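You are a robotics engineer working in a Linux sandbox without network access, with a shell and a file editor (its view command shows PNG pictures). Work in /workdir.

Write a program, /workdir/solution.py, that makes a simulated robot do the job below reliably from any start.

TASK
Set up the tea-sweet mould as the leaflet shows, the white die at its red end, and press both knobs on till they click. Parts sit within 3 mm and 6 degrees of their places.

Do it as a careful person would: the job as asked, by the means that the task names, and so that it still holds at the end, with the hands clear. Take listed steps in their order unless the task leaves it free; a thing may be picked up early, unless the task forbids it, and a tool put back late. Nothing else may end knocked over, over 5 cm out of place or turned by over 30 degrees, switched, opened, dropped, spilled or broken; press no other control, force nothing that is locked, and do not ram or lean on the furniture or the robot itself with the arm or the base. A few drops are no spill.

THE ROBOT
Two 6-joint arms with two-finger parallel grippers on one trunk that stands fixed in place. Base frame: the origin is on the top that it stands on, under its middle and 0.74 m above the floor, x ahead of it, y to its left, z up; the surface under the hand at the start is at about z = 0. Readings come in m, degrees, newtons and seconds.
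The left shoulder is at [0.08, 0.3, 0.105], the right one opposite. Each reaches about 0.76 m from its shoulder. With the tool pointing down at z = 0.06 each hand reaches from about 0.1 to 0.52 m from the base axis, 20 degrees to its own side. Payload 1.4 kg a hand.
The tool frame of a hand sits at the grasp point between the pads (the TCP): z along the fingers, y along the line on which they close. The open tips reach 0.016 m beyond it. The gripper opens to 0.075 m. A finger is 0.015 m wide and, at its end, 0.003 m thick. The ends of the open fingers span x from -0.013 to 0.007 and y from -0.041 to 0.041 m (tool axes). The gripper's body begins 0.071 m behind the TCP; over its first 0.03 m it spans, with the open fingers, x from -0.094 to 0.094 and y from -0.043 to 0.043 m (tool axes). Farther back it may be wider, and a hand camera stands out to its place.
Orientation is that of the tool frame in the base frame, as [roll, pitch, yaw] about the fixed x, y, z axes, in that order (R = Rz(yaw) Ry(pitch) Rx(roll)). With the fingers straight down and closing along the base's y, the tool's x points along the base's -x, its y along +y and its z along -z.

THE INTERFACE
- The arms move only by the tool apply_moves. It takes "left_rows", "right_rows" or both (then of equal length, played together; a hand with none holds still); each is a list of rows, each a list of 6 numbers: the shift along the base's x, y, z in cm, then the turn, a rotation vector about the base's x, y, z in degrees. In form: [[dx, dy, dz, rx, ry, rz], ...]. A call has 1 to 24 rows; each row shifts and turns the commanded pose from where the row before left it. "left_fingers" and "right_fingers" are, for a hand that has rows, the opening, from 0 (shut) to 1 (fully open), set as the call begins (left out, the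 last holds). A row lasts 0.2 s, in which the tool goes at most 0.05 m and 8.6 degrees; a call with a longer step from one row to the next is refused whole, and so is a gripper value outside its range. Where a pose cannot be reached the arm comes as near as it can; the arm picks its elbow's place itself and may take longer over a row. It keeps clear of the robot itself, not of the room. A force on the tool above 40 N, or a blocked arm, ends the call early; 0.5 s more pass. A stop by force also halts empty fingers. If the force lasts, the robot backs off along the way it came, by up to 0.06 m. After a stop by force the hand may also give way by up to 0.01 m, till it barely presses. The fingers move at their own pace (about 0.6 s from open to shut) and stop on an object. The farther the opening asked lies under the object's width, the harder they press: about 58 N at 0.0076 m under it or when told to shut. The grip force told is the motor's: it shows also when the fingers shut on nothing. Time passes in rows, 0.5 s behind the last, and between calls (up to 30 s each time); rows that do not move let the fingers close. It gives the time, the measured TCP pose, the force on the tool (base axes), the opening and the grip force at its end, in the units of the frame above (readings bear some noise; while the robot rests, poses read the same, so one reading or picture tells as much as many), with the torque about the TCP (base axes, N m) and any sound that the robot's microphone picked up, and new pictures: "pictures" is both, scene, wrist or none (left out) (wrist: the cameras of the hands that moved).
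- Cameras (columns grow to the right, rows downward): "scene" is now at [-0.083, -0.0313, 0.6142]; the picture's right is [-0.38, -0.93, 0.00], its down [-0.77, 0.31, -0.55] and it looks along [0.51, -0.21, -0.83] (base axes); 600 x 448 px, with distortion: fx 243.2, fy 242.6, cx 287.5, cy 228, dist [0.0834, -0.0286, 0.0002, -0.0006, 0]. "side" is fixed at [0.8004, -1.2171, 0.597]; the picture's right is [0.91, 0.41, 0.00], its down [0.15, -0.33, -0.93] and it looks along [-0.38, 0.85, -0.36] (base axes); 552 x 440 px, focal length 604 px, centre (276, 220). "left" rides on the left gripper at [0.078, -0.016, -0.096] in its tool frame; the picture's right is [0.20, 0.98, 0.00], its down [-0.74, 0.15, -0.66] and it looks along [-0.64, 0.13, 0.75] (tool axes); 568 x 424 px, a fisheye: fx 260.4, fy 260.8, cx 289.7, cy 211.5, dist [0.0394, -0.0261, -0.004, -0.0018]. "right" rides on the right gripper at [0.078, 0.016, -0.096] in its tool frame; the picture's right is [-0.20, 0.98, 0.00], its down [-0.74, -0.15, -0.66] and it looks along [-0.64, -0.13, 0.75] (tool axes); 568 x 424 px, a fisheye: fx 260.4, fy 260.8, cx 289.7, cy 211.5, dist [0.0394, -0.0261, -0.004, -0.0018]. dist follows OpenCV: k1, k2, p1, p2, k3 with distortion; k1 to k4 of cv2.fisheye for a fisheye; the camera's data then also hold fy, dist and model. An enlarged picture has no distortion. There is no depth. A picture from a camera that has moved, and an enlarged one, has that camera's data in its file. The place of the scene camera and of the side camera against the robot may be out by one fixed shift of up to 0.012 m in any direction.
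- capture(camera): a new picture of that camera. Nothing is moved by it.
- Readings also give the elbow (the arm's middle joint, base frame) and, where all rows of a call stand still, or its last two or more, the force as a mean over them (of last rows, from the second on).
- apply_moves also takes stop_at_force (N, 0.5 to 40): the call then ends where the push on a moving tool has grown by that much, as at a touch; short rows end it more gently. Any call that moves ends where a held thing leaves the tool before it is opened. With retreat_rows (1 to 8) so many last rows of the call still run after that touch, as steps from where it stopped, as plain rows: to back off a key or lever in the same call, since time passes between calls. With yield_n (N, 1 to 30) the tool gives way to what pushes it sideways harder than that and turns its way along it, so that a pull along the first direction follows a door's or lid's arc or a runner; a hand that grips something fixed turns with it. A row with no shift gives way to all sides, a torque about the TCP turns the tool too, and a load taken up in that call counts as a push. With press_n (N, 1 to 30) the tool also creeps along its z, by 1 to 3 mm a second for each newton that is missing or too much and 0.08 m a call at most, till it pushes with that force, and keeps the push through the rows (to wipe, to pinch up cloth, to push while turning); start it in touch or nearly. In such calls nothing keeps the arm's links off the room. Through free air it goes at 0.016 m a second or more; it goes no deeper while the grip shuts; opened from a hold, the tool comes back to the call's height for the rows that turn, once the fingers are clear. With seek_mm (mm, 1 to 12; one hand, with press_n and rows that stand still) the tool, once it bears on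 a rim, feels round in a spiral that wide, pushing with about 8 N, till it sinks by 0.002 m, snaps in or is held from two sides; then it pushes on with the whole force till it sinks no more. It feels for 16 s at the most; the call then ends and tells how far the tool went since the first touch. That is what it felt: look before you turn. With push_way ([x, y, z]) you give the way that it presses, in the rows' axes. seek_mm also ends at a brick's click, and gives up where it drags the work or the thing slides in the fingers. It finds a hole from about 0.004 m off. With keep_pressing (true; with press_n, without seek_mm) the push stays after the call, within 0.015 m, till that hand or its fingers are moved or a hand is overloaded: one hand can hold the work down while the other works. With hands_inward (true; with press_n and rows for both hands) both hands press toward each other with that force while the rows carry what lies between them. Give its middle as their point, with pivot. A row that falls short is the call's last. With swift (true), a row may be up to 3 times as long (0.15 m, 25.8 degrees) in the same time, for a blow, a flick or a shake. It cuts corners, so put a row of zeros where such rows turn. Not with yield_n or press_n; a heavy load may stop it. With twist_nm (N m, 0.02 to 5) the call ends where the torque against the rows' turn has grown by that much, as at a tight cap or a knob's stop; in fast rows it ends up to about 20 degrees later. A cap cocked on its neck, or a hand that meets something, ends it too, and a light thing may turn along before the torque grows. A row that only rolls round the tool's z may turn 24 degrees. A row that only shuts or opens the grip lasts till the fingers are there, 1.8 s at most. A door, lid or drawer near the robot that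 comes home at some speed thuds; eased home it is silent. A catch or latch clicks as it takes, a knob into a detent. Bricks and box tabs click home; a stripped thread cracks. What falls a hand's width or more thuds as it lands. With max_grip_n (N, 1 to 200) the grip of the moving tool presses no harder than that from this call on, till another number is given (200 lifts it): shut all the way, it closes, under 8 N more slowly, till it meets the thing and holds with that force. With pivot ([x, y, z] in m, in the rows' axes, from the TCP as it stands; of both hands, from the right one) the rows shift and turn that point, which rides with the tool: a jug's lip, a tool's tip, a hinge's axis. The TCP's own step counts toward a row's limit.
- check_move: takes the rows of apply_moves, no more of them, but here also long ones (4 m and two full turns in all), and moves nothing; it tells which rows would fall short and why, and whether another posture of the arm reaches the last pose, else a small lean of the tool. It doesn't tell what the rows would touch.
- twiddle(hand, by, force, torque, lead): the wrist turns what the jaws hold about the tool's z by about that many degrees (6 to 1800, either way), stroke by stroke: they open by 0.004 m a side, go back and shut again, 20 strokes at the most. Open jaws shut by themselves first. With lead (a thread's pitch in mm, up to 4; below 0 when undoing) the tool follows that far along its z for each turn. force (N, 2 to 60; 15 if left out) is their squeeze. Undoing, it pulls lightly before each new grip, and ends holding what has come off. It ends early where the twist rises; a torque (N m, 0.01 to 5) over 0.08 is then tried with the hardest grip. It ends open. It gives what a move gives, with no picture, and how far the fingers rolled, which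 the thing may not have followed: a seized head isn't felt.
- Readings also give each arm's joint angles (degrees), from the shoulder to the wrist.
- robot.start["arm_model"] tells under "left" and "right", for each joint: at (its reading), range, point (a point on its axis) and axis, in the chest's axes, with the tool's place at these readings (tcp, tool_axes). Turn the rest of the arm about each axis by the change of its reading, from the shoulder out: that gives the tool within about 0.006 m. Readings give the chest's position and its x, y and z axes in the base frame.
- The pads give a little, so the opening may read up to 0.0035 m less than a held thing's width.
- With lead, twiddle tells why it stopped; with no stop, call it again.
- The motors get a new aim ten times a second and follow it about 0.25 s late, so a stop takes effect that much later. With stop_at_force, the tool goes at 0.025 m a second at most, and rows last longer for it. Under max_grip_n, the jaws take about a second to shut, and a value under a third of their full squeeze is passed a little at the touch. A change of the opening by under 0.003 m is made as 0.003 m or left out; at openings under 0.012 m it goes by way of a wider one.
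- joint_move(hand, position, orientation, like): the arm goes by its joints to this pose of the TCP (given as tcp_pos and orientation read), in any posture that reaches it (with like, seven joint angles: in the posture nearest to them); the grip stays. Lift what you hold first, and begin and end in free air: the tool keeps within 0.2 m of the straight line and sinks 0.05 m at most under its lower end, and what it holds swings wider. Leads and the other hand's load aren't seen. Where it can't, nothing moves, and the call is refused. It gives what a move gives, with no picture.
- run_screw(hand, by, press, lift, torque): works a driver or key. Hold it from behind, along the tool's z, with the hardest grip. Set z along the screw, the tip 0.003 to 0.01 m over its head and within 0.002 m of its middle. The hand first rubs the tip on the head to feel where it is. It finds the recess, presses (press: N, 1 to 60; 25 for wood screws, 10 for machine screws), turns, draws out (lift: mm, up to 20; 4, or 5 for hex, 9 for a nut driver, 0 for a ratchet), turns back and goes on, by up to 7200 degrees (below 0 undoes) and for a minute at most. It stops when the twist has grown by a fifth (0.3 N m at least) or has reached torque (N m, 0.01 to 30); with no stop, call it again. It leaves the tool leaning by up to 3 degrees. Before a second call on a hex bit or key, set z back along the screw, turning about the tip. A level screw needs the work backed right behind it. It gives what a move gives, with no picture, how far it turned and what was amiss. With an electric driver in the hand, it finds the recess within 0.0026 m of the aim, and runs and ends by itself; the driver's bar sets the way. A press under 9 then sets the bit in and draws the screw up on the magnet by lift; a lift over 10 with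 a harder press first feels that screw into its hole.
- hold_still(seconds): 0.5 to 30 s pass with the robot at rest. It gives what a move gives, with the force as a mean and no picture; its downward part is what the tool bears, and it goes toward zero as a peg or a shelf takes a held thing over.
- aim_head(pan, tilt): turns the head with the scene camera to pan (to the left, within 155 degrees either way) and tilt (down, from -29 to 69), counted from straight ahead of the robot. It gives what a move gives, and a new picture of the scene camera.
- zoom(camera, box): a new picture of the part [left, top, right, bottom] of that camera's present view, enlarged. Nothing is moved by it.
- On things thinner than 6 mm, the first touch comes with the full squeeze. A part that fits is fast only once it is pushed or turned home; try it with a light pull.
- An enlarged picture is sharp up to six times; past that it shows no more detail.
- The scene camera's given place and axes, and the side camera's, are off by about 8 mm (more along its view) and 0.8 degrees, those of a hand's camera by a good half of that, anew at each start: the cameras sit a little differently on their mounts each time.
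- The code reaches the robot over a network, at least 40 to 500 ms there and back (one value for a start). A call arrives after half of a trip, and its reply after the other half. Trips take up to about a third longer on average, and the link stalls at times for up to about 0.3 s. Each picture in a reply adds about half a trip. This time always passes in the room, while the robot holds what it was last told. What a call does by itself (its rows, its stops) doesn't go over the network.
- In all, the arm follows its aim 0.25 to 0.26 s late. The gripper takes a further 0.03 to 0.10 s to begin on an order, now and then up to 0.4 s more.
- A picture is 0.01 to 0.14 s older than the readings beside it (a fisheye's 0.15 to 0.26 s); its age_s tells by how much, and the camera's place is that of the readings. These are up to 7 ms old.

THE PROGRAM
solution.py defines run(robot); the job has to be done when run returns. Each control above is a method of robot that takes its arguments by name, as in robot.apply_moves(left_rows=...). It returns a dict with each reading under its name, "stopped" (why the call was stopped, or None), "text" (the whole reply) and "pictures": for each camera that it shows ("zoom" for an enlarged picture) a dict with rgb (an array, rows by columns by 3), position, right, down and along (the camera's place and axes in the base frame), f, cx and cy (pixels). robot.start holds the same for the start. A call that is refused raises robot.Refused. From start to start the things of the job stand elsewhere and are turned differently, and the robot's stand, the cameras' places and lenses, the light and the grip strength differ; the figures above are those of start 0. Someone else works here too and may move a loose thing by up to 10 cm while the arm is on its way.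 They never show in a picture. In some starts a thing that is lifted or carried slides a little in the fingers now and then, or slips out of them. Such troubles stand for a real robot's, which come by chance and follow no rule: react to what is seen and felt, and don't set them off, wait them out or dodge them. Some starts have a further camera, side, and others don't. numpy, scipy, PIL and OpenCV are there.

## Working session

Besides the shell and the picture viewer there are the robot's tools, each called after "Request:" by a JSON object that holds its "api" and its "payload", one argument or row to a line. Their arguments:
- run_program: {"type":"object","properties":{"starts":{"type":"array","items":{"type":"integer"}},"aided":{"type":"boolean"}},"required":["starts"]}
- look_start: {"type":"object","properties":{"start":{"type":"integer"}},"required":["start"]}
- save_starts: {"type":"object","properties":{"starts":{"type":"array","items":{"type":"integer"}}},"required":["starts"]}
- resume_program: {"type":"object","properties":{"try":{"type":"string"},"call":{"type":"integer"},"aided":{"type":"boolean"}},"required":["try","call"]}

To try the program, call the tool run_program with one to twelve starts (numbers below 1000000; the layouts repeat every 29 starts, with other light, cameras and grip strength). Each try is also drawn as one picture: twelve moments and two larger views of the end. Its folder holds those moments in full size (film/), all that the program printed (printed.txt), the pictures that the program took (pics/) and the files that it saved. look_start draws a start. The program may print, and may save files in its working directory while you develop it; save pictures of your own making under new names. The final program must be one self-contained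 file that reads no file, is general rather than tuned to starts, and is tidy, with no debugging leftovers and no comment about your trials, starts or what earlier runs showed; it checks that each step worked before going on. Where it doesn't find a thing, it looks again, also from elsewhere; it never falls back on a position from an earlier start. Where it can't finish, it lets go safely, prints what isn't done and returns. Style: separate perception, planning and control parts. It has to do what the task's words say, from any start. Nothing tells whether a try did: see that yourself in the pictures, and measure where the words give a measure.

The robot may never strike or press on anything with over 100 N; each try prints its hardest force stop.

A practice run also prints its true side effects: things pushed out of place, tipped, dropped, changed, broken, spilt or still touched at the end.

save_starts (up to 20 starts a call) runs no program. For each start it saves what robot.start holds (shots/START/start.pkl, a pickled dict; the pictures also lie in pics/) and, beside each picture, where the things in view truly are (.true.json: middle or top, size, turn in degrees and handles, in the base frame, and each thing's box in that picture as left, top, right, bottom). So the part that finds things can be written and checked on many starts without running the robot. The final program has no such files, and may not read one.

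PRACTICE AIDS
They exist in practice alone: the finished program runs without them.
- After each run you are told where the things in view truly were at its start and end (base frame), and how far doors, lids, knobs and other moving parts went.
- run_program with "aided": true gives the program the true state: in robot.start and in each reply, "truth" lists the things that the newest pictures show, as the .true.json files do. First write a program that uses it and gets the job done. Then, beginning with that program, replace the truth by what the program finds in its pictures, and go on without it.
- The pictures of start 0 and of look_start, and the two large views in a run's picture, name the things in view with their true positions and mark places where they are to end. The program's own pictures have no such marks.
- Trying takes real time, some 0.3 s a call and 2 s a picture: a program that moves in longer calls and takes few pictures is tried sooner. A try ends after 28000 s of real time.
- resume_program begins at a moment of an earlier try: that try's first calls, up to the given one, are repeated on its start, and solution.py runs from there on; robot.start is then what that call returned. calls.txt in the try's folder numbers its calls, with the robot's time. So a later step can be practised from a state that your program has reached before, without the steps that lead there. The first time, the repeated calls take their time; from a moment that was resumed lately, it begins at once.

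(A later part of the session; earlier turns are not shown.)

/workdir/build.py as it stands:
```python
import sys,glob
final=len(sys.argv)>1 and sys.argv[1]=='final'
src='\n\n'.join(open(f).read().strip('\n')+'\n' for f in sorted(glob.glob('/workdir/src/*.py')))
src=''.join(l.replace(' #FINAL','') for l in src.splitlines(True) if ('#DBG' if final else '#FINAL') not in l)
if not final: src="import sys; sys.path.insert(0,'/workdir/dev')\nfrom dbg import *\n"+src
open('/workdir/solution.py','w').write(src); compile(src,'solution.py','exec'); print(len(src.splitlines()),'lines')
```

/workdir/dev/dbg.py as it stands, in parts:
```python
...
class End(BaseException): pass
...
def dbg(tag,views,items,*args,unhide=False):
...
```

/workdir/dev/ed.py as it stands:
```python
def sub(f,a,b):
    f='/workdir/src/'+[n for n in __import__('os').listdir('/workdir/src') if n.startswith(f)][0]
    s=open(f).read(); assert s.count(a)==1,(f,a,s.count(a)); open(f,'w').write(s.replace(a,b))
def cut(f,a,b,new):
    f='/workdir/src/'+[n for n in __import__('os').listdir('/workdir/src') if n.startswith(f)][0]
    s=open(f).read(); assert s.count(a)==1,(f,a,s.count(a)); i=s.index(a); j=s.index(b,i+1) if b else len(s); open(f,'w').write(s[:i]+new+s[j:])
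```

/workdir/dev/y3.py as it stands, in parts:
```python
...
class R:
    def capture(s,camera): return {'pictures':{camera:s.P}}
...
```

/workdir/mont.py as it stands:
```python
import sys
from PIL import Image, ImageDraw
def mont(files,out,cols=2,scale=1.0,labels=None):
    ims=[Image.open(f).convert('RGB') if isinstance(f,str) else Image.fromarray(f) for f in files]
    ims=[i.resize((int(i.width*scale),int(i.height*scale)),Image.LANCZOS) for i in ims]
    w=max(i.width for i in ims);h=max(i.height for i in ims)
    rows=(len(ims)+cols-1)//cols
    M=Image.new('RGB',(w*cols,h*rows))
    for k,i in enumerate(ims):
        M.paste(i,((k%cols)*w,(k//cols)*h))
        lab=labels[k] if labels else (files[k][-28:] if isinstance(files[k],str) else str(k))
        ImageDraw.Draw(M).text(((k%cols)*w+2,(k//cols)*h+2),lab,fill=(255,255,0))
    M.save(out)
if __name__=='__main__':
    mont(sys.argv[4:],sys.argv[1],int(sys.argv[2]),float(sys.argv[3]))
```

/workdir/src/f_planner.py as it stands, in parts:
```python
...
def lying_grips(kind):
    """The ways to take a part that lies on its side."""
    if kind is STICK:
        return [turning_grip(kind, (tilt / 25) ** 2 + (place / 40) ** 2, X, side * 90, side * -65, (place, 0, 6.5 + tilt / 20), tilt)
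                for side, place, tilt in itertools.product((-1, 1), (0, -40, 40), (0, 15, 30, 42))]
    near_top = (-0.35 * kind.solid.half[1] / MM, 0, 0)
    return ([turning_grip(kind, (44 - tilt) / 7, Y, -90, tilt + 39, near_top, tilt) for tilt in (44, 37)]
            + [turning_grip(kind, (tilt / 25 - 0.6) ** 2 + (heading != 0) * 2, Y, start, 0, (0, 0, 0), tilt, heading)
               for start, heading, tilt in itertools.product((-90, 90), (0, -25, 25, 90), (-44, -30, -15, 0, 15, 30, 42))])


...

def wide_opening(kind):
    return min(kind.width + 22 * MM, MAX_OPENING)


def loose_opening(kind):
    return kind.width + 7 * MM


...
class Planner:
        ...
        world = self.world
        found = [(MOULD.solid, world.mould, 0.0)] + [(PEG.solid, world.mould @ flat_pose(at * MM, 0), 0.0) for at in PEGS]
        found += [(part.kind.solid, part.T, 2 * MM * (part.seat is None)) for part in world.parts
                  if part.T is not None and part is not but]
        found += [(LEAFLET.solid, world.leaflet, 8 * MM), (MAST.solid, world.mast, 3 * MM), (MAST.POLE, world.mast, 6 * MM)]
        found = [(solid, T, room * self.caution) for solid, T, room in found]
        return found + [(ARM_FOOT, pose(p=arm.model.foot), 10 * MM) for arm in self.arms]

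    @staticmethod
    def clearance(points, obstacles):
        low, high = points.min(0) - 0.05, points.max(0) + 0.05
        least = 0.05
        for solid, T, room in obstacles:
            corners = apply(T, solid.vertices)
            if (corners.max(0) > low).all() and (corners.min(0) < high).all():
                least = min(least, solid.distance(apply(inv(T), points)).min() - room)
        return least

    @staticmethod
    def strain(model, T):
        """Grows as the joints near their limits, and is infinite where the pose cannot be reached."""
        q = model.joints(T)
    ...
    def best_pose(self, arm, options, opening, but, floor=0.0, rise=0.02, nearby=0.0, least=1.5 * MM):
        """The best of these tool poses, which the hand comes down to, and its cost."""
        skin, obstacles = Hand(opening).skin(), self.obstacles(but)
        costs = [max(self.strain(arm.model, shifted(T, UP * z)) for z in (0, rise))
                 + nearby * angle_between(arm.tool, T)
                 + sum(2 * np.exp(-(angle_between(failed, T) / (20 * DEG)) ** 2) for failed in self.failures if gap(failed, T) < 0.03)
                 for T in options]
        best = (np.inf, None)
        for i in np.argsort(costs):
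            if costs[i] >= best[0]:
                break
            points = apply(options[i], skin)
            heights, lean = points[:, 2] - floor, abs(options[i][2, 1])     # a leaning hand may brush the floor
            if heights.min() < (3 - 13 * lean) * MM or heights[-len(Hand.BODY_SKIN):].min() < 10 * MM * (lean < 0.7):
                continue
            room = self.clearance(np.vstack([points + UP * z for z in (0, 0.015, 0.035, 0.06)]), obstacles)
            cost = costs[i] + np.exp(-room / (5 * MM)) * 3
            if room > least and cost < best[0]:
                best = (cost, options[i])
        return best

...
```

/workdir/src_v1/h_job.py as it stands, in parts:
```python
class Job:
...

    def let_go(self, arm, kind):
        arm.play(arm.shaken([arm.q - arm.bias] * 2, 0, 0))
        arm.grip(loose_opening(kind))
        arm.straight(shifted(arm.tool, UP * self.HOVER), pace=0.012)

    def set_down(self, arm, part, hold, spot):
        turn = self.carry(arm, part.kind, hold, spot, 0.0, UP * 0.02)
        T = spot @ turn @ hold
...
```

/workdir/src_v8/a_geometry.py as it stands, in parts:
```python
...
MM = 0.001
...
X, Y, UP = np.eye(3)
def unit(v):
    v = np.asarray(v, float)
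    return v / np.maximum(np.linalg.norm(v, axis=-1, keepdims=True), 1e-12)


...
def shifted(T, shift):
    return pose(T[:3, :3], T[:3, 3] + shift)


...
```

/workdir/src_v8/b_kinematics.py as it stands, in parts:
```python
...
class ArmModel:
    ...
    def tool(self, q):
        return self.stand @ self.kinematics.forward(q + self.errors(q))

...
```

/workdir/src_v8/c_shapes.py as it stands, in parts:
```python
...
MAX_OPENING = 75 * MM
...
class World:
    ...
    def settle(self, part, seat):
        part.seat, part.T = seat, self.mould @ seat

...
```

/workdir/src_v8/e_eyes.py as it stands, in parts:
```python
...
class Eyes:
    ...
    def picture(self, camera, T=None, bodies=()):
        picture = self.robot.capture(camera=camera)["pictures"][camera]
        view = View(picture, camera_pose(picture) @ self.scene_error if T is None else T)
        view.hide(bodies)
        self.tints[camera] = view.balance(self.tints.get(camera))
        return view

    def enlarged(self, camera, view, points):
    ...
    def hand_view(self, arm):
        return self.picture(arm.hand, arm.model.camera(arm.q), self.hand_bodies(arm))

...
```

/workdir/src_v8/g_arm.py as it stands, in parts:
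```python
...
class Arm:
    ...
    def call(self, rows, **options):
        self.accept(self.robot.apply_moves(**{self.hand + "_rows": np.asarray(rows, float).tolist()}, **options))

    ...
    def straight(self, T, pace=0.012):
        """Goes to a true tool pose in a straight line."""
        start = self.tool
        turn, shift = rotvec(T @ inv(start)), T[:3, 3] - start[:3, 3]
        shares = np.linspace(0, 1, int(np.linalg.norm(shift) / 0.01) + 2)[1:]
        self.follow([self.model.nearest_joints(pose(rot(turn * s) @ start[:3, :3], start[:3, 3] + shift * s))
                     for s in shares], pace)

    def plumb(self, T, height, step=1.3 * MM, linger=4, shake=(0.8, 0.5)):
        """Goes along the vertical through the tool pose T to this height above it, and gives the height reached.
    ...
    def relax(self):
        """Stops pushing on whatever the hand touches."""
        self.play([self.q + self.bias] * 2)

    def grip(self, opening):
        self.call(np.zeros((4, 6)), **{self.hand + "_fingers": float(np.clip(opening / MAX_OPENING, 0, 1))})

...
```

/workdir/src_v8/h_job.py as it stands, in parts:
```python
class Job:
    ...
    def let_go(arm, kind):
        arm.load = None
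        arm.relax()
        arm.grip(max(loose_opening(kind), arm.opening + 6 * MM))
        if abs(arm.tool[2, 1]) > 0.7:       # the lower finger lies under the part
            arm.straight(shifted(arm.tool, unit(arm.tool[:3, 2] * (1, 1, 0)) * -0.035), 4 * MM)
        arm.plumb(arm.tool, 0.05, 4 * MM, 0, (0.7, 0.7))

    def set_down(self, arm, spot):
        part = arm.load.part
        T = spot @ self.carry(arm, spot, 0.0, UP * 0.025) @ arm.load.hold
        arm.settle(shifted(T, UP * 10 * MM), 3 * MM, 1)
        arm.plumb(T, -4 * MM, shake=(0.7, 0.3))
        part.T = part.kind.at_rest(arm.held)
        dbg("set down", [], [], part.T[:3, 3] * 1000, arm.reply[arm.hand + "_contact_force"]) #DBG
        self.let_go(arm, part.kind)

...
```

```bash
cd /workdir; cat >> dev/dbg.py <<'E'
def dbg_peek(job,arm,tag,name='stick'):
    """With dev/peek.txt: pictures and truth of a part at this moment."""
    if not os.path.exists('/workdir/dev/peek.txt'): return
    g=sys._getframe(1).f_globals; r=job.robot.capture(camera=arm.hand); v=job.eyes.picture('scene')
    p=g['apply'](arm.tool,[(x,y,z) for x in(-.06,.06) for y in(-.06,.06) for z in(-.06,.06)]); z=job.eyes.enlarged('scene',v,p)
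    t=[t for t in r.get('truth',[]) if name in t['name']]; t=sorted(t,key=lambda t:np.linalg.norm(np.array(t['centre'])-arm.tool[:3,3]))[:1]
    dbg('peek '+tag,[job.eyes.hand_view(arm),z],[],[(np.array(a['centre'])*1000,a.get('tilt'),a.get('yaw')) for a in t],'tool',arm.tool[:3,3]*1000,arm.tool[:3,2],arm.tool[:3,1],arm.opening*1000,arm.reply[arm.hand+'_contact_force'])
    if tag=='end' and open('/workdir/dev/peek.txt').read().strip()=='once': raise End()
E
cat > /tmp/e.py <<'E'
from ed import *
sub('h_','''    @staticmethod
    def let_go(arm, kind):
        arm.load = None
        arm.relax()
        arm.grip(max(loose_opening(kind), arm.opening + 6 * MM))
''','''    def let_go(self, arm, kind):
        arm.load = None
        dbg_peek(self, arm, "down") #DBG
        arm.relax()
        arm.grip(max(loose_opening(kind), arm.opening + 6 * MM))
        dbg_peek(self, arm, "open") #DBG
''')
sub('h_','''* -0.035), 4 * MM)
        arm.plumb(arm.tool, 0.05, 4 * MM, 0, (0.7, 0.7))
''','''* -0.035), 4 * MM)
            dbg_peek(self, arm, "out") #DBG
        arm.plumb(arm.tool, 0.05, 4 * MM, 0, (0.7, 0.7))
        dbg_peek(self, arm, "end") #DBG
''')
sub('h_','''        arm.settle(shifted(T, UP * 10 * MM), 3 * MM, 1)
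''','''        arm.settle(shifted(T, UP * 10 * MM), 3 * MM, 1)
        dbg_peek(self, arm, "over") #DBG
''')
E
cd dev; PYTHONPATH=. python /tmp/e.py; cd ..; echo once > dev/peek.txt; python build.py; grep -n "set down\|grip:\|look stick" runs/026_start266/dbg.txt | head -20
```

```text
2326 lines
3:[145 270s] look stick: 0.88 [ 452.43 -585.57    7.75] [12.21 -0.3  -1.51] 0.0
5:[148 274s] look stick: 0.96 [ 452.31 -585.39    7.86] [-0.12  0.18  0.11] -0.0
9:[153 286s] look stick: 0.89 [ 453.21 -584.52    7.98] [0.9  0.87 0.12] -0.0
10:[156 293s] grip: 20.8 55.8 [ 0.52 -0.47  0.31]
12:[160 309s] set down: [ 325.48 -580.57    9.54] [0.9, 0.3, 1.2]
15:[168 325s] look stick: 0.94 [ 323.86 -589.55    8.16] [-1.61 -8.98 -1.38] 0.0
17:[171 328s] look stick: 0.95 [ 324.42 -589.8     8.2 ] [ 0.55 -0.25  0.05] 0.0
21:[176 340s] look stick: 0.89 [ 324.97 -589.41    8.08] [ 0.55  0.39 -0.13] 0.0
22:[179 348s] grip: 20.8 56.0 [-0.16  0.58 -0.43]
24:[182 362s] set down: [ 514.9 -495.5    8.8] [0.1, 0.7, 1.8]
27:[190 379s] look stick: 0.87 [ 520.05 -506.17    7.51] [  5.14 -10.67  -1.29] 0.0
31:[196 393s] look stick: 0.78 [ 521.86 -505.13    7.26] [ 1.81  1.04 -0.25] 0.0
32:[199 401s] grip: 20.8 56.2 [-0.03 -0.12 -2.41]
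34:[202 415s] set down: [ 489.25 -459.37    7.82] [-0.8, 0.4, 0.4]
37:[210 430s] look stick: 0.95 [ 494.03 -469.26    7.95] [ 4.78 -9.89  0.13] -0.0
39:[213 434s] look stick: 0.9 [ 495.05 -469.46    7.22] [ 1.03 -0.19 -0.73] 0.01
43:[218 446s] look stick: 0.82 [ 495.52 -468.1     6.98] [ 0.46  1.35 -0.23] 0.01
44:[221 453s] grip: 20.8 55.5 [0.09 0.34 0.62]
46:[224 467s] set down: [ 375.85 -579.47    9.51] [0.9, -0.1, 0.8]
49:[232 483s] look stick: 0.93 [ 376.89 -590.89    8.13] [  1.04 -11.42  -1.39] 0.0
```

Request:
{"api": "resume_program", "payload": {
  "try": "025_start266",
  "call": 140,
  "aided": true
}}

```text
start 266: the program ran to its end; ended at 456 s after 127 calls; force stops 0; side effects: mould rest is still touched; picture: runs/027_start266/film.png
truly, at the start (base frame, m): sweet mould base middle [0.277, -0.092, 0.038], turned -90.0 degrees; rest stick middle [0.486, -0.339, 0.011], turned 87.0 degrees; rest stick middle [0.313, -0.379, 0.018], turned 0.0 degrees; white flower die middle [0.359, 0.178, 0.027], turned -87.0 degrees; yellow flower die middle [0.294, 0.239, 0.027], turned -87.0 degrees; green flower die middle [0.421, 0.181, 0.027], turned -87.0 degrees; pink flower die middle [0.163, 0.092, 0.02], turned 110.0 degrees; blue flower die middle [0.418, 0.245, 0.027], turned -87.0 degrees; black flower die middle [0.356, 0.242, 0.027], turned -87.0 degrees; six-hole board middle [0.387, -0.07, 0.01], turned -87.0 degrees; wooden knob middle [0.234, -0.318, 0.02], turned 37.0 degrees; wooden knob middle [0.249, -0.411, 0.02], turned -90.0 degrees; die tray middle [0.358, 0.21, 0.006], turned -87.0 degrees; fittings tray middle [0.303, -0.379, 0.006], turned -90.0 degrees; tea-sweet mould leaflet middle [0.592, -0.08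, 0.133], turned -86.0 degrees
truly, at the end (base frame, m): sweet mould base middle [0.277, -0.092, 0.038], turned -90.0 degrees; rest stick middle [0.274, 0.043, 0.033], turned 91.0 degrees; rest stick middle [0.152, -0.516, 0.131], turned -57.0 degrees; white flower die middle [0.359, 0.178, 0.027], turned -87.0 degrees; yellow flower die middle [0.294, 0.239, 0.027], turned -87.0 degrees; green flower die middle [0.421, 0.181, 0.027], turned -87.0 degrees; pink flower die middle [0.163, 0.092, 0.02], turned 110.0 degrees; blue flower die middle [0.418, 0.245, 0.027], turned -87.0 degrees; black flower die middle [0.356, 0.242, 0.027], turned -87.0 degrees; six-hole board middle [0.387, -0.07, 0.01], turned -87.0 degrees; wooden knob middle [0.234, -0.318, 0.02], turned 37.0 degrees; wooden knob middle [0.249, -0.411, 0.02], turned -90.0 degrees; fittings tray middle [0.303, -0.379, 0.006], turned -90.0 degrees; die tray middle [0.358, 0.21, 0.006], turned -87.0 degrees
Trouble: 'project_edges'
BUG KeyError('project_edges')
Trouble: 'project_edges'
BUG KeyError('project_edges')
Trouble: 'project_edges'
BUG KeyError('project_edges')
Trouble: 'project_edges'
BUG KeyError('project_edges')
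Trouble: 'project_edges'
BUG KeyError('project_edges')
Trouble: 'project_edges'
BUG KeyError('project_edges')
Trouble: 'project_edges'
BUG KeyError('project_edges')
Trouble: 'project_edges'
BUG KeyError('project_edges')
Trouble: 'project_edges'
BUG KeyError('project_edges')
Trouble: 'project_edges'
BUG KeyError('project_edges')
Trouble: 'project_edges'
BUG KeyError('project_edges')
Trouble: 'project_edges'
BUG KeyError('project_edges')
Trouble: 'project_edges'
BUG KeyError('project_edges')
TRUTH stick 3.0, stick 329.8 tilt 90, six-hole 120.5, knob 97.5, knob 171.4, white 184.5, yellow 268.7, green 290.4, pink 235.1, blue 424.2, black 446.1
Not done: rest stick at the plain end, white die, yellow die, green die, pink die, blue die, black die, six-hole board, knob at the red end, knob at the plain end
```

```bash
cd /workdir; python - <<'E'
s=open('dev/dbg.py').read()
s=s.replace("    dbg('peek '+tag,","    globals()['project_edges']=g['project_edges']\n    dbg('peek '+tag,")
open('dev/dbg.py','w').write(s)
E
```

```text
(no output)
```

Request:
{"api": "resume_program", "payload": {
  "try": "025_start266",
  "call": 140,
  "aided": true
}}

```text
start 266: the program crashed; ended at 316 s after 43 calls; force stops 0; side effects: none; picture: runs/028_start266/film.png
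truly, at the start (base frame, m): sweet mould base middle [0.277, -0.092, 0.038], turned -90.0 degrees; rest stick middle [0.486, -0.339, 0.011], turned 87.0 degrees; rest stick middle [0.313, -0.379, 0.018], turned 0.0 degrees; white flower die middle [0.359, 0.178, 0.027], turned -87.0 degrees; yellow flower die middle [0.294, 0.239, 0.027], turned -87.0 degrees; green flower die middle [0.421, 0.181, 0.027], turned -87.0 degrees; pink flower die middle [0.163, 0.092, 0.02], turned 110.0 degrees; blue flower die middle [0.418, 0.245, 0.027], turned -87.0 degrees; black flower die middle [0.356, 0.242, 0.027], turned -87.0 degrees; six-hole board middle [0.387, -0.07, 0.01], turned -87.0 degrees; wooden knob middle [0.234, -0.318, 0.02], turned 37.0 degrees; wooden knob middle [0.249, -0.411, 0.02], turned -90.0 degrees; die tray middle [0.358, 0.21, 0.006], turned -87.0 degrees; fittings tray middle [0.303, -0.379, 0.006], turned -90.0 degrees; tea-sweet mould leaflet middle [0.592, -0.08, 0.133], turned -86.0 degrees
truly, at the end (base frame, m): sweet mould base middle [0.277, -0.092, 0.038], turned -90.0 degrees; rest stick middle [0.274, 0.043, 0.033], turned 91.0 degrees; rest stick middle [0.337, -0.589, 0.008], turned 97.0 degrees; white flower die middle [0.359, 0.178, 0.027], turned -87.0 degrees; yellow flower die middle [0.294, 0.239, 0.027], turned -87.0 degrees; green flower die middle [0.421, 0.181, 0.027], turned -87.0 degrees; pink flower die middle [0.163, 0.092, 0.02], turned 110.0 degrees; blue flower die middle [0.418, 0.245, 0.027], turned -87.0 degrees; black flower die middle [0.356, 0.242, 0.027], turned -87.0 degrees; six-hole board middle [0.387, -0.07, 0.01], turned -87.0 degrees; wooden knob middle [0.234, -0.318, 0.02], turned 37.0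 degrees; wooden knob middle [0.248, -0.411, 0.02], turned -89.0 degrees; fittings tray middle [0.303, -0.378, 0.006], turned -89.0 degrees; die tray middle [0.358, 0.21, 0.006], turned -87.0 degrees; press parts tray middle [0.335, -0.555, -0.349], turned -90.0 degrees; slatted drain grate middle [0.222, -0.515, -0.34], turned -90.0 degrees
Traceback (most recent call last):
  File "solution.py", line 2326, in run
    Job(robot).run()
    ~~~~~~~~~~~~~~^^
  File "solution.py", line 2311, in run
    while left and self.persist(lambda: self.do(left[0])):
                   ~~~~~~~~~~~~^^^^^^^^^^^^^^^^^^^^^^^^^^
  File "solution.py", line 2301, in persist
    task()
    ~~~~^^
  File "solution.py", line 2311, in <lambda>
    while left and self.persist(lambda: self.do(left[0])):
                                        ~~~~~~~^^^^^^^^^
  File "solution.py", line 2265, in do
    self.set_down(plan.arm, plan.spot)
    ~~~~~~~~~~~~~^^^^^^^^^^^^^^^^^^^^^
  File "solution.py", line 2109, in set_down
    self.let_go(arm, part.kind)
    ~~~~~~~~~~~^^^^^^^^^^^^^^^^
  File "solution.py", line 2099, in let_go
    dbg_peek(self, arm, "end") #DBG
    ~~~~~~~~^^^^^^^^^^^^^^^^^^
  File "/workdir/dev/dbg.py", line 128, in dbg_peek
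    if tag=='end' and open('/workdir/dev/peek.txt').read().strip()=='once': raise End()
                                                                            ^^^^^^^^^^^
dbg.End
```

```bash
cd /workdir; grep peek runs/028_start266/dbg.txt; python mont.py v/m.png 1 0.75 runs/028_start266/dbg/*peek*; python -c "
import cv2;print(cv2.imread('v/m.png').shape)"
```

```text
[162 301s] peek over: [(array([ 336., -578.,   25.]), 26, -82.0)] tool [ 362.6  -557.4    32.69] [ 0.13 -0.9  -0.42] [-0.05  0.42 -0.91] 20.8 [0.7, 0.2, -0.9]
[167 305s] peek down: [(array([ 336., -578.,   14.]), 25, -82.0)] tool [ 362.19 -558.     20.58] [ 0.13 -0.9  -0.42] [-0.06  0.42 -0.91] 20.8 [1.6, 0.4, 1.3]
[173 308s] peek open: [(array([ 337., -589.,    8.]), 90, 97.0)] tool [ 362.38 -558.35   22.09] [ 0.13 -0.9  -0.42] [-0.06  0.41 -0.91] 26.8 [0.6, 0.0, -0.7]
[178 312s] peek out: [(array([ 337., -589.,    8.]), 90, 97.0)] tool [ 359.56 -526.39   21.91] [ 0.13 -0.9  -0.42] [-0.06  0.41 -0.91] 26.8 [3.4, -1.9, -2.0]
[183 316s] peek end: [(array([ 337., -589.,    8.]), 90, 97.0)] tool [ 357.14 -526.22   66.51] [ 0.13 -0.9  -0.42] [-0.07  0.41 -0.91] 26.8 [1.7, -1.1, -1.5]
(1675, 900, 3)
```

View /workdir/v/m.png

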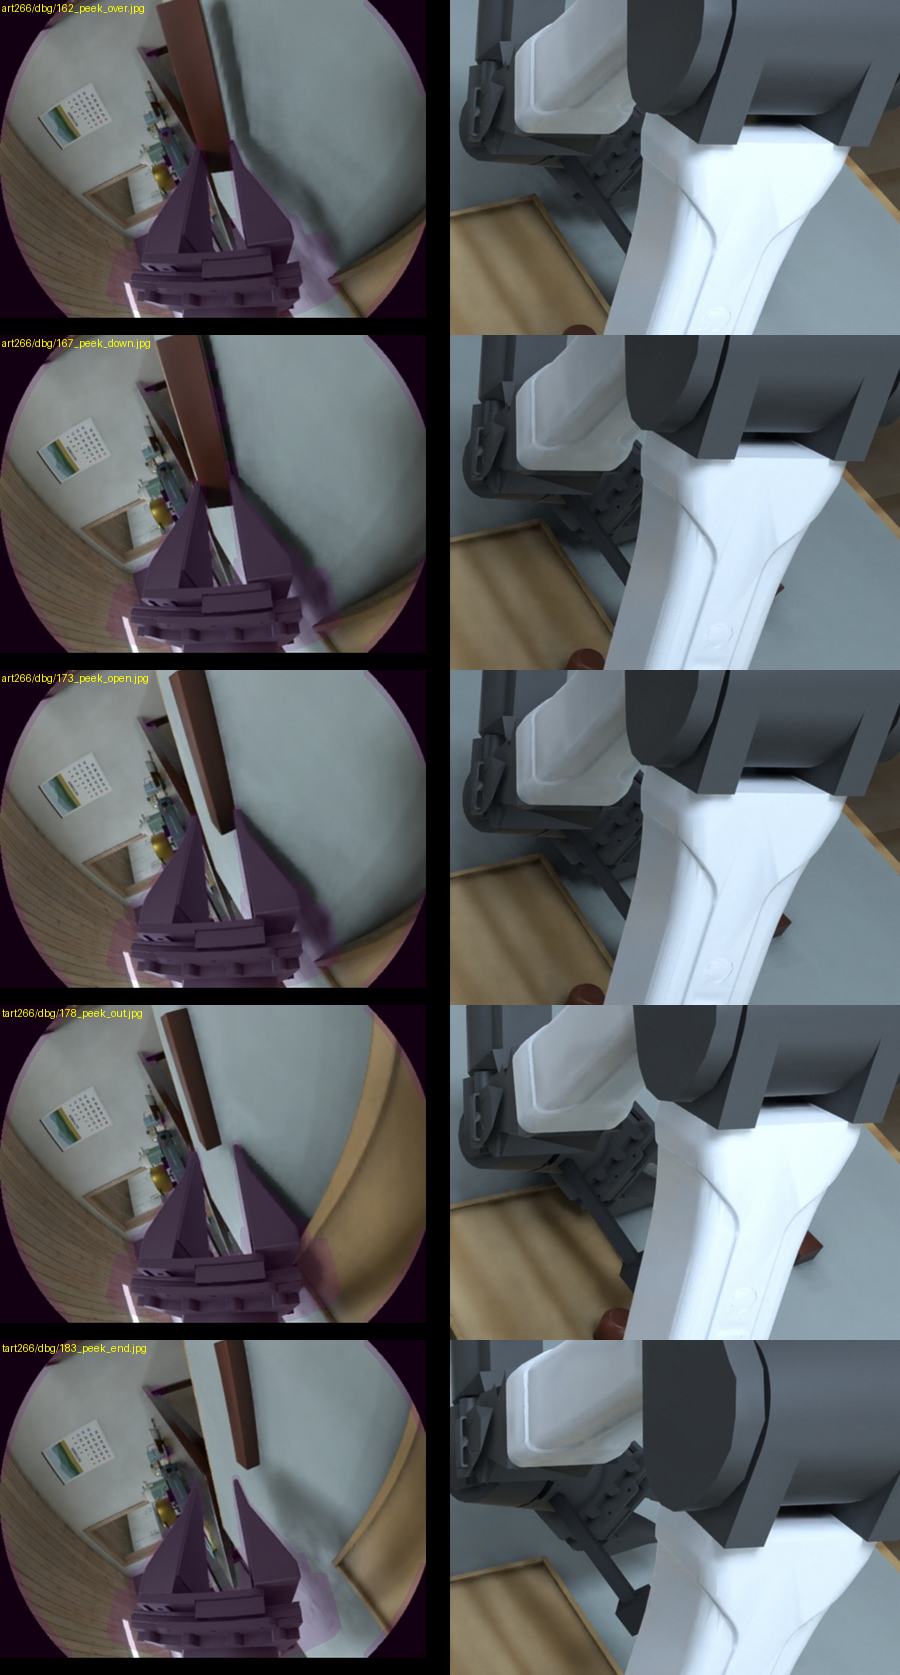

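```bash
cd /workdir; cat > /tmp/e.py <<'E'
from ed import *
cut('h_','''    def let_go(self, arm, kind):''','''    def set_down(self''','''    def let_go(self, arm, kind):
        arm.load = None
        dbg_peek(self, arm, "down") #DBG
        if sideways(arm.tool):      # the upper finger keeps the part from falling over until the lower one is out
            arm.grip(arm.opening + 4 * MM)
            dbg_peek(self, arm, "open") #DBG
            arm.straight(shifted(arm.tool, unit(arm.tool[:3, 2] * (1, 1, 0)) * -0.025 - UP * 2 * MM), 2 * MM)
            dbg_peek(self, arm, "out") #DBG
        else:
            arm.relax()
            arm.grip(max(loose_opening(kind), arm.opening + 6 * MM))
        arm.plumb(arm.tool, 0.05, 4 * MM, 0, (0.7, 0.7))
        dbg_peek(self, arm, "end") #DBG

''')
sub('h_','''        arm.plumb(T, -4 * MM, shake=(0.7, 0.3))
        part.T =''','''        arm.plumb(T, (-8 if sideways(T) else -4) * MM, shake=(0.7, 0.3))
        part.T =''')
sub('f_','side * -65,','side * -67,')
sub('f_','''def wide_opening(kind):''','''def sideways(tool):
    """Whether one finger lies under the other."""
    return abs(tool[2, 1]) > 0.7


def wide_opening(kind):''')
sub('f_','''10 * MM * (lean < 0.7):''','''(-3 if sideways(options[i]) else 10) * MM:''')
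E
cd dev; PYTHONPATH=. python /tmp/e.py; cat ed.py; cd ..; python build.py; grep -n "def let_go" -A20 src/h_job.py
```

```text
def sub(f,a,b):
    f='/workdir/src/'+[n for n in __import__('os').listdir('/workdir/src') if n.startswith(f)][0]
    s=open(f).read(); assert s.count(a)==1,(f,a,s.count(a)); open(f,'w').write(s.replace(a,b))
def cut(f,a,b,new):
    f='/workdir/src/'+[n for n in __import__('os').listdir('/workdir/src') if n.startswith(f)][0]
    s=open(f).read(); assert s.count(a)==1,(f,a,s.count(a)); i=s.index(a); j=s.index(b,i+1) if b else len(s); open(f,'w').write(s[:i]+new+s[j:])
2333 lines
190:    def let_go(self, arm, kind):
191-        arm.load = None
192-        dbg_peek(self, arm, "down") #DBG
193-        if sideways(arm.tool):      # the upper finger keeps the part from falling over until the lower one is out
194-            arm.grip(arm.opening + 4 * MM)
195-            dbg_peek(self, arm, "open") #DBG
196-            arm.straight(shifted(arm.tool, unit(arm.tool[:3, 2] * (1, 1, 0)) * -0.025 - UP * 2 * MM), 2 * MM)
197-            dbg_peek(self, arm, "out") #DBG
198-        else:
199-            arm.relax()
200-            arm.grip(max(loose_opening(kind), arm.opening + 6 * MM))
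201-        arm.plumb(arm.tool, 0.05, 4 * MM, 0, (0.7, 0.7))
202-        dbg_peek(self, arm, "end") #DBG
203-
204-    def set_down(self, arm, spot):
205-        part = arm.load.part
206-        T = spot @ self.carry(arm, spot, 0.0, UP * 0.025) @ arm.load.hold
207-        arm.settle(shifted(T, UP * 10 * MM), 3 * MM, 1)
208-        dbg_peek(self, arm, "over") #DBG
209-        arm.plumb(T, (-8 if sideways(T) else -4) * MM, shake=(0.7, 0.3))
210-        part.T = part.kind.at_rest(arm.held)
```

Request:
{"api": "resume_program", "payload": {
  "try": "025_start266",
  "call": 140,
  "aided": true
}}

```text
start 266: the program crashed; ended at 317 s after 42 calls; force stops 0; side effects: none; picture: runs/029_start266/film.png
truly, at the start (base frame, m): sweet mould base middle [0.277, -0.092, 0.038], turned -90.0 degrees; rest stick middle [0.486, -0.339, 0.011], turned 87.0 degrees; rest stick middle [0.313, -0.379, 0.018], turned 0.0 degrees; white flower die middle [0.359, 0.178, 0.027], turned -87.0 degrees; yellow flower die middle [0.294, 0.239, 0.027], turned -87.0 degrees; green flower die middle [0.421, 0.181, 0.027], turned -87.0 degrees; pink flower die middle [0.163, 0.092, 0.02], turned 110.0 degrees; blue flower die middle [0.418, 0.245, 0.027], turned -87.0 degrees; black flower die middle [0.356, 0.242, 0.027], turned -87.0 degrees; six-hole board middle [0.387, -0.07, 0.01], turned -87.0 degrees; wooden knob middle [0.234, -0.318, 0.02], turned 37.0 degrees; wooden knob middle [0.249, -0.411, 0.02], turned -90.0 degrees; die tray middle [0.358, 0.21, 0.006], turned -87.0 degrees; fittings tray middle [0.303, -0.379, 0.006], turned -90.0 degrees; tea-sweet mould leaflet middle [0.592, -0.08, 0.133], turned -86.0 degrees
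truly, at the end (base frame, m): sweet mould base middle [0.277, -0.092, 0.038], turned -90.0 degrees; rest stick middle [0.274, 0.043, 0.033], turned 91.0 degrees; rest stick middle [0.337, -0.59, 0.008], turned 96.0 degrees; white flower die middle [0.359, 0.178, 0.027], turned -87.0 degrees; yellow flower die middle [0.294, 0.239, 0.027], turned -87.0 degrees; green flower die middle [0.421, 0.181, 0.027], turned -87.0 degrees; pink flower die middle [0.163, 0.092, 0.02], turned 110.0 degrees; blue flower die middle [0.418, 0.245, 0.027], turned -87.0 degrees; black flower die middle [0.356, 0.242, 0.027], turned -87.0 degrees; six-hole board middle [0.387, -0.07, 0.01], turned -87.0 degrees; wooden knob middle [0.233, -0.318, 0.02], turned 37.0 degrees; wooden knob middle [0.248, -0.411, 0.02], turned -89.0 degrees; fittings tray middle [0.303, -0.378, 0.006], turned -89.0 degrees; die tray middle [0.358, 0.21, 0.006], turned -87.0 degrees; press parts tray middle [0.335, -0.555, -0.349], turned -90.0 degrees; slatted drain grate middle [0.222, -0.515, -0.34], turned -90.0 degrees
Traceback (most recent call last):
  File "solution.py", line 2333, in run
    Job(robot).run()
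    ~~~~~~~~~~~~~~^^
  File "solution.py", line 2318, in run
    while left and self.persist(lambda: self.do(left[0])):
                   ~~~~~~~~~~~~^^^^^^^^^^^^^^^^^^^^^^^^^^
  File "solution.py", line 2308, in persist
    task()
    ~~~~^^
  File "solution.py", line 2318, in <lambda>
    while left and self.persist(lambda: self.do(left[0])):
                                        ~~~~~~~^^^^^^^^^
  File "solution.py", line 2272, in do
    self.set_down(plan.arm, plan.spot)
    ~~~~~~~~~~~~~^^^^^^^^^^^^^^^^^^^^^
  File "solution.py", line 2116, in set_down
    self.let_go(arm, part.kind)
    ~~~~~~~~~~~^^^^^^^^^^^^^^^^
  File "solution.py", line 2106, in let_go
    dbg_peek(self, arm, "end") #DBG
    ~~~~~~~~^^^^^^^^^^^^^^^^^^
  File "/workdir/dev/dbg.py", line 128, in dbg_peek
    if tag=='end' and open('/workdir/dev/peek.txt').read().strip()=='once': raise End()
                                                                            ^^^^^^^^^^^
dbg.End
```

```bash
cd /workdir; grep "peek\|set down" runs/029_start266/dbg.txt; python - <<'E'
import cv2,glob,numpy as np
ims=[cv2.resize(cv2.imread(f)[80:330,200:450],None,fx=1.6,fy=1.6) for f in sorted(glob.glob('runs/029_start266/dbg/*peek*'))[:3]]
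cv2.imwrite('v/m.png',np.hstack(ims))
E
```

```text
[162 301s] peek over: [(array([ 335., -577.,   23.]), 24, -82.0)] tool [ 361.77 -557.46   29.29] [ 0.13 -0.91 -0.4 ] [-0.06  0.39 -0.92] 20.8 [-0.6, 0.9, -1.4]
[163 306s] set down: [ 326.11 -580.99    9.26] [0.3, 0.2, 2.0]
[167 306s] peek down: [(array([ 336., -579.,   13.]), 23, -82.0)] tool [ 363.22 -558.67   18.48] [ 0.13 -0.91 -0.38] [-0.06  0.38 -0.92] 20.8 [0.3, 0.2, 2.0]
[172 308s] peek open: [(array([ 337., -590.,    8.]), 90, 96.0)] tool [ 363.51 -559.57   20.56] [ 0.13 -0.92 -0.37] [-0.04  0.37 -0.93] 24.8 [-0.4, 0.1, 2.2]
[177 312s] peek out: [(array([ 337., -590.,    8.]), 90, 96.0)] tool [ 363.36 -538.28   19.07] [ 0.13 -0.92 -0.36] [-0.04  0.36 -0.93] 24.8 [3.8, -3.0, -2.6]
[182 316s] peek end: [(array([ 337., -590.,    8.]), 90, 96.0)] tool [ 362.65 -538.42   65.03] [ 0.12 -0.92 -0.37] [-0.05  0.37 -0.93] 24.8 [2.3, -0.3, -2.2]
```

View /workdir/v/m.png

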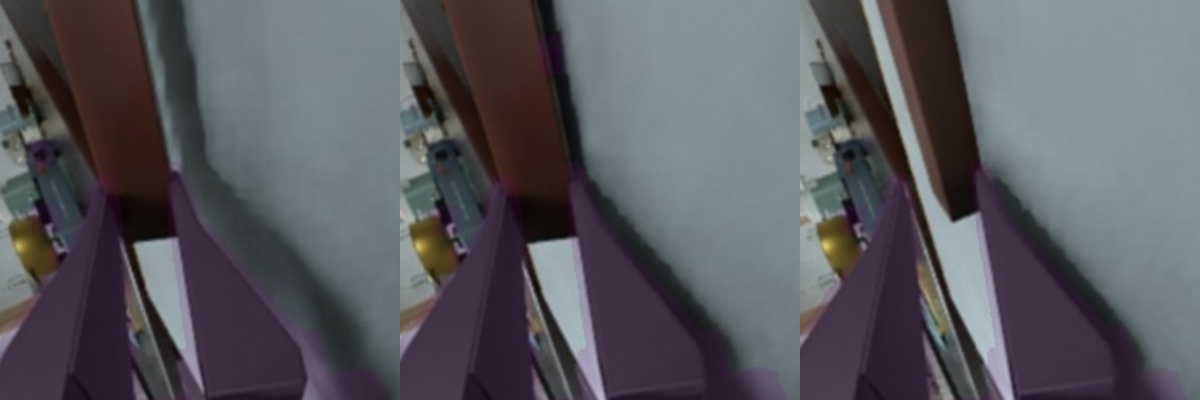

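```bash
cd /workdir; cat > /tmp/e.py <<'E'
from ed import *
sub('f_','side * -67, (place, 0, 6.5 + tilt / 20), tilt)','side * -66, (place, 0, 9.5 + tilt / 30), tilt)')
sub('h_','arm.grip(arm.opening + 4 * MM)','arm.grip(arm.opening + 3.5 * MM)')
E
cd dev; PYTHONPATH=. python /tmp/e.py; cd ..; python build.py
```

```text
2333 lines
```

Request:
{"api": "resume_program", "payload": {
  "try": "025_start266",
  "call": 140,
  "aided": true
}}

```text
start 266: the program crashed; ended at 317 s after 42 calls; force stops 0; side effects: none; picture: runs/030_start266/film.png
truly, at the start (base frame, m): sweet mould base middle [0.277, -0.092, 0.038], turned -90.0 degrees; rest stick middle [0.486, -0.339, 0.011], turned 87.0 degrees; rest stick middle [0.313, -0.379, 0.018], turned 0.0 degrees; white flower die middle [0.359, 0.178, 0.027], turned -87.0 degrees; yellow flower die middle [0.294, 0.239, 0.027], turned -87.0 degrees; green flower die middle [0.421, 0.181, 0.027], turned -87.0 degrees; pink flower die middle [0.163, 0.092, 0.02], turned 110.0 degrees; blue flower die middle [0.418, 0.245, 0.027], turned -87.0 degrees; black flower die middle [0.356, 0.242, 0.027], turned -87.0 degrees; six-hole board middle [0.387, -0.07, 0.01], turned -87.0 degrees; wooden knob middle [0.234, -0.318, 0.02], turned 37.0 degrees; wooden knob middle [0.249, -0.411, 0.02], turned -90.0 degrees; die tray middle [0.358, 0.21, 0.006], turned -87.0 degrees; fittings tray middle [0.303, -0.379, 0.006], turned -90.0 degrees; tea-sweet mould leaflet middle [0.592, -0.08, 0.133], turned -86.0 degrees
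truly, at the end (base frame, m): sweet mould base middle [0.277, -0.092, 0.038], turned -90.0 degrees; rest stick middle [0.274, 0.043, 0.033], turned 91.0 degrees; rest stick middle [0.335, -0.589, 0.008], turned 97.0 degrees; white flower die middle [0.359, 0.178, 0.027], turned -87.0 degrees; yellow flower die middle [0.294, 0.239, 0.027], turned -87.0 degrees; green flower die middle [0.421, 0.181, 0.027], turned -87.0 degrees; pink flower die middle [0.163, 0.092, 0.02], turned 110.0 degrees; blue flower die middle [0.418, 0.245, 0.027], turned -87.0 degrees; black flower die middle [0.356, 0.242, 0.027], turned -87.0 degrees; six-hole board middle [0.387, -0.07, 0.01], turned -87.0 degrees; wooden knob middle [0.233, -0.317, 0.02], turned 37.0 degrees; wooden knob middle [0.248, -0.41, 0.02], turned -89.0 degrees; fittings tray middle [0.302, -0.378, 0.006], turned -89.0 degrees; die tray middle [0.358, 0.21, 0.006], turned -87.0 degrees; press parts tray middle [0.335, -0.555, -0.349], turned -90.0 degrees; slatted drain grate middle [0.222, -0.515, -0.34], turned -90.0 degrees
Traceback (most recent call last):
  File "solution.py", line 2333, in run
    Job(robot).run()
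    ~~~~~~~~~~~~~~^^
  File "solution.py", line 2318, in run
    while left and self.persist(lambda: self.do(left[0])):
                   ~~~~~~~~~~~~^^^^^^^^^^^^^^^^^^^^^^^^^^
  File "solution.py", line 2308, in persist
    task()
    ~~~~^^
  File "solution.py", line 2318, in <lambda>
    while left and self.persist(lambda: self.do(left[0])):
                                        ~~~~~~~^^^^^^^^^
  File "solution.py", line 2272, in do
    self.set_down(plan.arm, plan.spot)
    ~~~~~~~~~~~~~^^^^^^^^^^^^^^^^^^^^^
  File "solution.py", line 2116, in set_down
    self.let_go(arm, part.kind)
    ~~~~~~~~~~~^^^^^^^^^^^^^^^^
  File "solution.py", line 2106, in let_go
    dbg_peek(self, arm, "end") #DBG
    ~~~~~~~~^^^^^^^^^^^^^^^^^^
  File "/workdir/dev/dbg.py", line 128, in dbg_peek
    if tag=='end' and open('/workdir/dev/peek.txt').read().strip()=='once': raise End()
                                                                            ^^^^^^^^^^^
dbg.End
```

```bash
cd /workdir; grep "peek\|set down\|grip:" runs/030_start266/dbg.txt
```

```text
[155 289s] grip: 20.8 55.7 [ 0.41 -0.25  2.41]
[162 301s] peek over: [(array([ 335., -578.,   26.]), 24, -82.0)] tool [ 362.68 -554.39   33.42] [ 0.14 -0.9  -0.41] [-0.06  0.41 -0.91] 20.6 [0.4, 0.3, -0.4]
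[163 306s] set down: [ 325.21 -580.86    9.06] [0.3, 0.6, 2.4]
[167 306s] peek down: [(array([ 334., -578.,   13.]), 23, -83.0)] tool [ 361.81 -555.4    20.  ] [ 0.13 -0.91 -0.4 ] [-0.06  0.39 -0.92] 20.6 [0.3, 0.6, 2.4]
[172 308s] peek open: [(array([ 335., -589.,    8.]), 90, 97.0)] tool [ 361.6  -556.04   21.1 ] [ 0.12 -0.91 -0.39] [-0.05  0.39 -0.92] 23.6 [-0.7, -0.8, 1.7]
[177 312s] peek out: [(array([ 335., -589.,    8.]), 90, 97.0)] tool [ 359.82 -534.76   19.28] [ 0.12 -0.92 -0.38] [-0.04  0.38 -0.92] 23.6 [3.0, -2.0, -1.6]
[182 316s] peek end: [(array([ 335., -589.,    8.]), 90, 97.0)] tool [ 358.48 -534.22   64.43] [ 0.11 -0.92 -0.39] [-0.05  0.38 -0.92] 23.6 [1.0, -0.5, -2.8]
```

```bash
cd /workdir; cat > /tmp/e.py <<'E'
from ed import *
sub('h_','''            arm.grip(arm.opening + 3.5 * MM)
''','''            arm.grip(0, max_grip_n=1.5)
            dbg_peek(self, arm, "soft") #DBG
            arm.plumb(arm.tool, -6 * MM, shake=(0.5, 0.2))
            dbg_peek(self, arm, "soft2") #DBG
            arm.grip(arm.opening + 3.5 * MM, max_grip_n=200)
''')
sub('g_','''    def grip(self, opening):
        self.call(np.zeros((4, 6)), **{self.hand + "_fingers": float(np.clip(opening / MAX_OPENING, 0, 1))})''','''    def grip(self, opening, **options):
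        self.call(np.zeros((4, 6)), **{self.hand + "_fingers": float(np.clip(opening / MAX_OPENING, 0, 1))}, **options)''')
E
cd dev; PYTHONPATH=. python /tmp/e.py; cd ..; python build.py; sed -i "s/if tag=='end' and open('\/workdir\/dev\/peek.txt').read().strip()=='once': raise End()/if tag=='end' and open('\/workdir\/dev\/peek.txt').read().strip()=='once': os._exit(0)/" dev/dbg.py; tail -2 dev/dbg.py
```

```text
2337 lines
    dbg('peek '+tag,[job.eyes.hand_view(arm),z],[],[(np.array(a['centre'])*1000,a.get('tilt'),a.get('yaw')) for a in t],'tool',arm.tool[:3,3]*1000,arm.tool[:3,2],arm.tool[:3,1],arm.opening*1000,arm.reply[arm.hand+'_contact_force'])
    if tag=='end' and open('/workdir/dev/peek.txt').read().strip()=='once': os._exit(0)
```

Request:
{"api": "resume_program", "payload": {
  "try": "025_start266",
  "call": 140,
  "aided": true
}}

```text
start 266: the program ran to its end; ended at 321 s after 52 calls; force stops 0; side effects: none; picture: runs/031_start266/film.png
truly, at the start (base frame, m): sweet mould base middle [0.277, -0.092, 0.038], turned -90.0 degrees; rest stick middle [0.486, -0.339, 0.011], turned 87.0 degrees; rest stick middle [0.313, -0.379, 0.018], turned 0.0 degrees; white flower die middle [0.359, 0.178, 0.027], turned -87.0 degrees; yellow flower die middle [0.294, 0.239, 0.027], turned -87.0 degrees; green flower die middle [0.421, 0.181, 0.027], turned -87.0 degrees; pink flower die middle [0.163, 0.092, 0.02], turned 110.0 degrees; blue flower die middle [0.418, 0.245, 0.027], turned -87.0 degrees; black flower die middle [0.356, 0.242, 0.027], turned -87.0 degrees; six-hole board middle [0.387, -0.07, 0.01], turned -87.0 degrees; wooden knob middle [0.234, -0.318, 0.02], turned 37.0 degrees; wooden knob middle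 [0.249, -0.411, 0.02], turned -90.0 degrees; die tray middle [0.358, 0.21, 0.006], turned -87.0 degrees; fittings tray middle [0.303, -0.379, 0.006], turned -90.0 degrees; tea-sweet mould leaflet middle [0.592, -0.08, 0.133], turned -86.0 degrees
truly, at the end (base frame, m): sweet mould base middle [0.277, -0.092, 0.038], turned -90.0 degrees; rest stick middle [0.274, 0.043, 0.033], turned 91.0 degrees; rest stick middle [0.336, -0.59, 0.008], turned 96.0 degrees; white flower die middle [0.359, 0.178, 0.027], turned -87.0 degrees; yellow flower die middle [0.294, 0.239, 0.027], turned -87.0 degrees; green flower die middle [0.421, 0.181, 0.027], turned -87.0 degrees; pink flower die middle [0.163, 0.092, 0.02], turned 110.0 degrees; blue flower die middle [0.418, 0.245, 0.027], turned -87.0 degrees; black flower die middle [0.356, 0.242, 0.027], turned -87.0 degrees; six-hole board middle [0.387, -0.07, 0.01], turned -87.0 degrees; wooden knob middle [0.233, -0.318, 0.02], turned 37.0 degrees; wooden knob middle [0.248, -0.411, 0.02], turned -89.0 degrees; fittings tray middle [0.303, -0.378, 0.006], turned -89.0 degrees; die tray middle [0.358, 0.21, 0.006], turned -87.0 degrees; press parts tray middle [0.335, -0.555, -0.349], turned -90.0 degrees; slatted drain grate middle [0.222, -0.515, -0.34], turned -90.0 degrees
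```

```bash
cd /workdir; grep "peek\|set down\|grip:" runs/031_start266/dbg.txt
```

```text
[155 289s] grip: 20.6 55.7 [-0.16 -0.92  1.99]
[162 300s] peek over: [(array([ 336., -578.,   26.]), 24, -82.0)] tool [ 361.73 -555.66   33.83] [ 0.14 -0.9  -0.41] [-0.05  0.41 -0.91] 20.6 [1.3, 0.1, 0.8]
[163 306s] set down: [ 324.99 -580.96    8.77] [-0.4, 0.0, 2.7]
[167 306s] peek down: [(array([ 335., -579.,   13.]), 24, -83.0)] tool [ 361.   -556.06   19.59] [ 0.13 -0.91 -0.4 ] [-0.06  0.4  -0.92] 20.6 [-0.4, 0.0, 2.7]
[172 307s] peek soft: [(array([ 335., -579.,   13.]), 24, -83.0)] tool [ 360.9  -556.16   19.08] [ 0.13 -0.91 -0.4 ] [-0.06  0.4  -0.92] 21.6 [1.7, 0.4, 1.9]
[177 310s] peek soft2: [(array([ 335., -579.,   13.]), 23, -83.0)] tool [ 361.32 -556.92   18.78] [ 0.12 -0.91 -0.39] [-0.05  0.39 -0.92] 21.6 [-1.1, 0.8, 1.9]
[182 312s] peek open: [(array([ 336., -590.,    8.]), 90, 96.0)] tool [ 361.88 -557.91   21.18] [ 0.12 -0.92 -0.38] [-0.04  0.38 -0.92] 25.6 [-1.3, 0.2, 2.6]
[187 317s] peek out: [(array([ 336., -590.,    8.]), 90, 96.0)] tool [ 361.   -537.59   19.69] [ 0.11 -0.92 -0.37] [-0.04  0.37 -0.93] 25.6 [2.4, -2.9, -2.2]
[192 321s] peek end: [(array([ 336., -590.,    8.]), 90, 96.0)] tool [ 359.72 -537.75   63.87] [ 0.11 -0.92 -0.38] [-0.05  0.37 -0.93] 25.6 [0.2, -1.2, -2.3]
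```

```bash
cd /workdir; cat > /tmp/e.py <<'E'
from ed import *
cut('h_','''            arm.grip(0, max_grip_n=1.5)''','''        else:
            arm.relax()''','''            arm.grip(0, max_grip_n=1)
            dbg_peek(self, arm, "soft") #DBG
            T = arm.tool
            for k in range(1, 5):
                arm.plumb(shifted(T, unit(T[:3, 2] * (1, 1, 0)) * -0.0045 * k), -8 * MM, 8 * MM, 4, (0.5, 0.5))
                dbg_peek(self, arm, "soft2") #DBG
            arm.grip(arm.opening + 3.5 * MM, max_grip_n=200)
            dbg_peek(self, arm, "open") #DBG
            arm.straight(shifted(arm.tool, arm.tool[:3, 2] * -0.025), 2 * MM)
            dbg_peek(self, arm, "out") #DBG
''')
sub('f_','side * -66, (place, 0, 9.5 + tilt / 30), tilt)','side * -56, (place, 0, 7 + tilt / 30), tilt)')
E
cd dev; PYTHONPATH=. python /tmp/e.py; cd ..; python build.py
```

```text
2339 lines
```

Request:
{"api": "resume_program", "payload": {
  "try": "025_start266",
  "call": 140,
  "aided": true
}}

```text
start 266: the program ran to its end; ended at 333 s after 67 calls; force stops 0; side effects: none; picture: runs/032_start266/film.png
truly, at the start (base frame, m): sweet mould base middle [0.277, -0.092, 0.038], turned -90.0 degrees; rest stick middle [0.486, -0.339, 0.011], turned 87.0 degrees; rest stick middle [0.313, -0.379, 0.018], turned 0.0 degrees; white flower die middle [0.359, 0.178, 0.027], turned -87.0 degrees; yellow flower die middle [0.294, 0.239, 0.027], turned -87.0 degrees; green flower die middle [0.421, 0.181, 0.027], turned -87.0 degrees; pink flower die middle [0.163, 0.092, 0.02], turned 110.0 degrees; blue flower die middle [0.418, 0.245, 0.027], turned -87.0 degrees; black flower die middle [0.356, 0.242, 0.027], turned -87.0 degrees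; six-hole board middle [0.387, -0.07, 0.01], turned -87.0 degrees; wooden knob middle [0.234, -0.318, 0.02], turned 37.0 degrees; wooden knob middle [0.249, -0.411, 0.02], turned -90.0 degrees; die tray middle [0.358, 0.21, 0.006], turned -87.0 degrees; fittings tray middle [0.303, -0.379, 0.006], turned -90.0 degrees; tea-sweet mould leaflet middle [0.592, -0.08, 0.133], turned -86.0 degrees
truly, at the end (base frame, m): sweet mould base middle [0.277, -0.092, 0.038], turned -90.0 degrees; rest stick middle [0.274, 0.043, 0.033], turned 91.0 degrees; rest stick middle [0.358, -0.536, 0.011], turned -80.0 degrees; white flower die middle [0.359, 0.178, 0.027], turned -87.0 degrees; yellow flower die middle [0.294, 0.239, 0.027], turned -87.0 degrees; green flower die middle [0.421, 0.181, 0.027], turned -87.0 degrees; pink flower die middle [0.163, 0.092, 0.02], turned 110.0 degrees; blue flower die middle [0.418, 0.245, 0.027], turned -87.0 degrees; black flower die middle [0.356, 0.242, 0.027], turned -87.0 degrees; six-hole board middle [0.387, -0.07, 0.01], turned -87.0 degrees; wooden knob middle [0.234, -0.318, 0.02], turned 37.0 degrees; wooden knob middle [0.249, -0.411, 0.02], turned -90.0 degrees; fittings tray middle [0.303, -0.379, 0.006], turned -90.0 degrees; die tray middle [0.358, 0.21, 0.006], turned -87.0 degrees; press parts tray middle [0.335, -0.555, -0.349], turned -90.0 degrees; slatted drain grate middle [0.222, -0.515, -0.34], turned -90.0 degrees
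```

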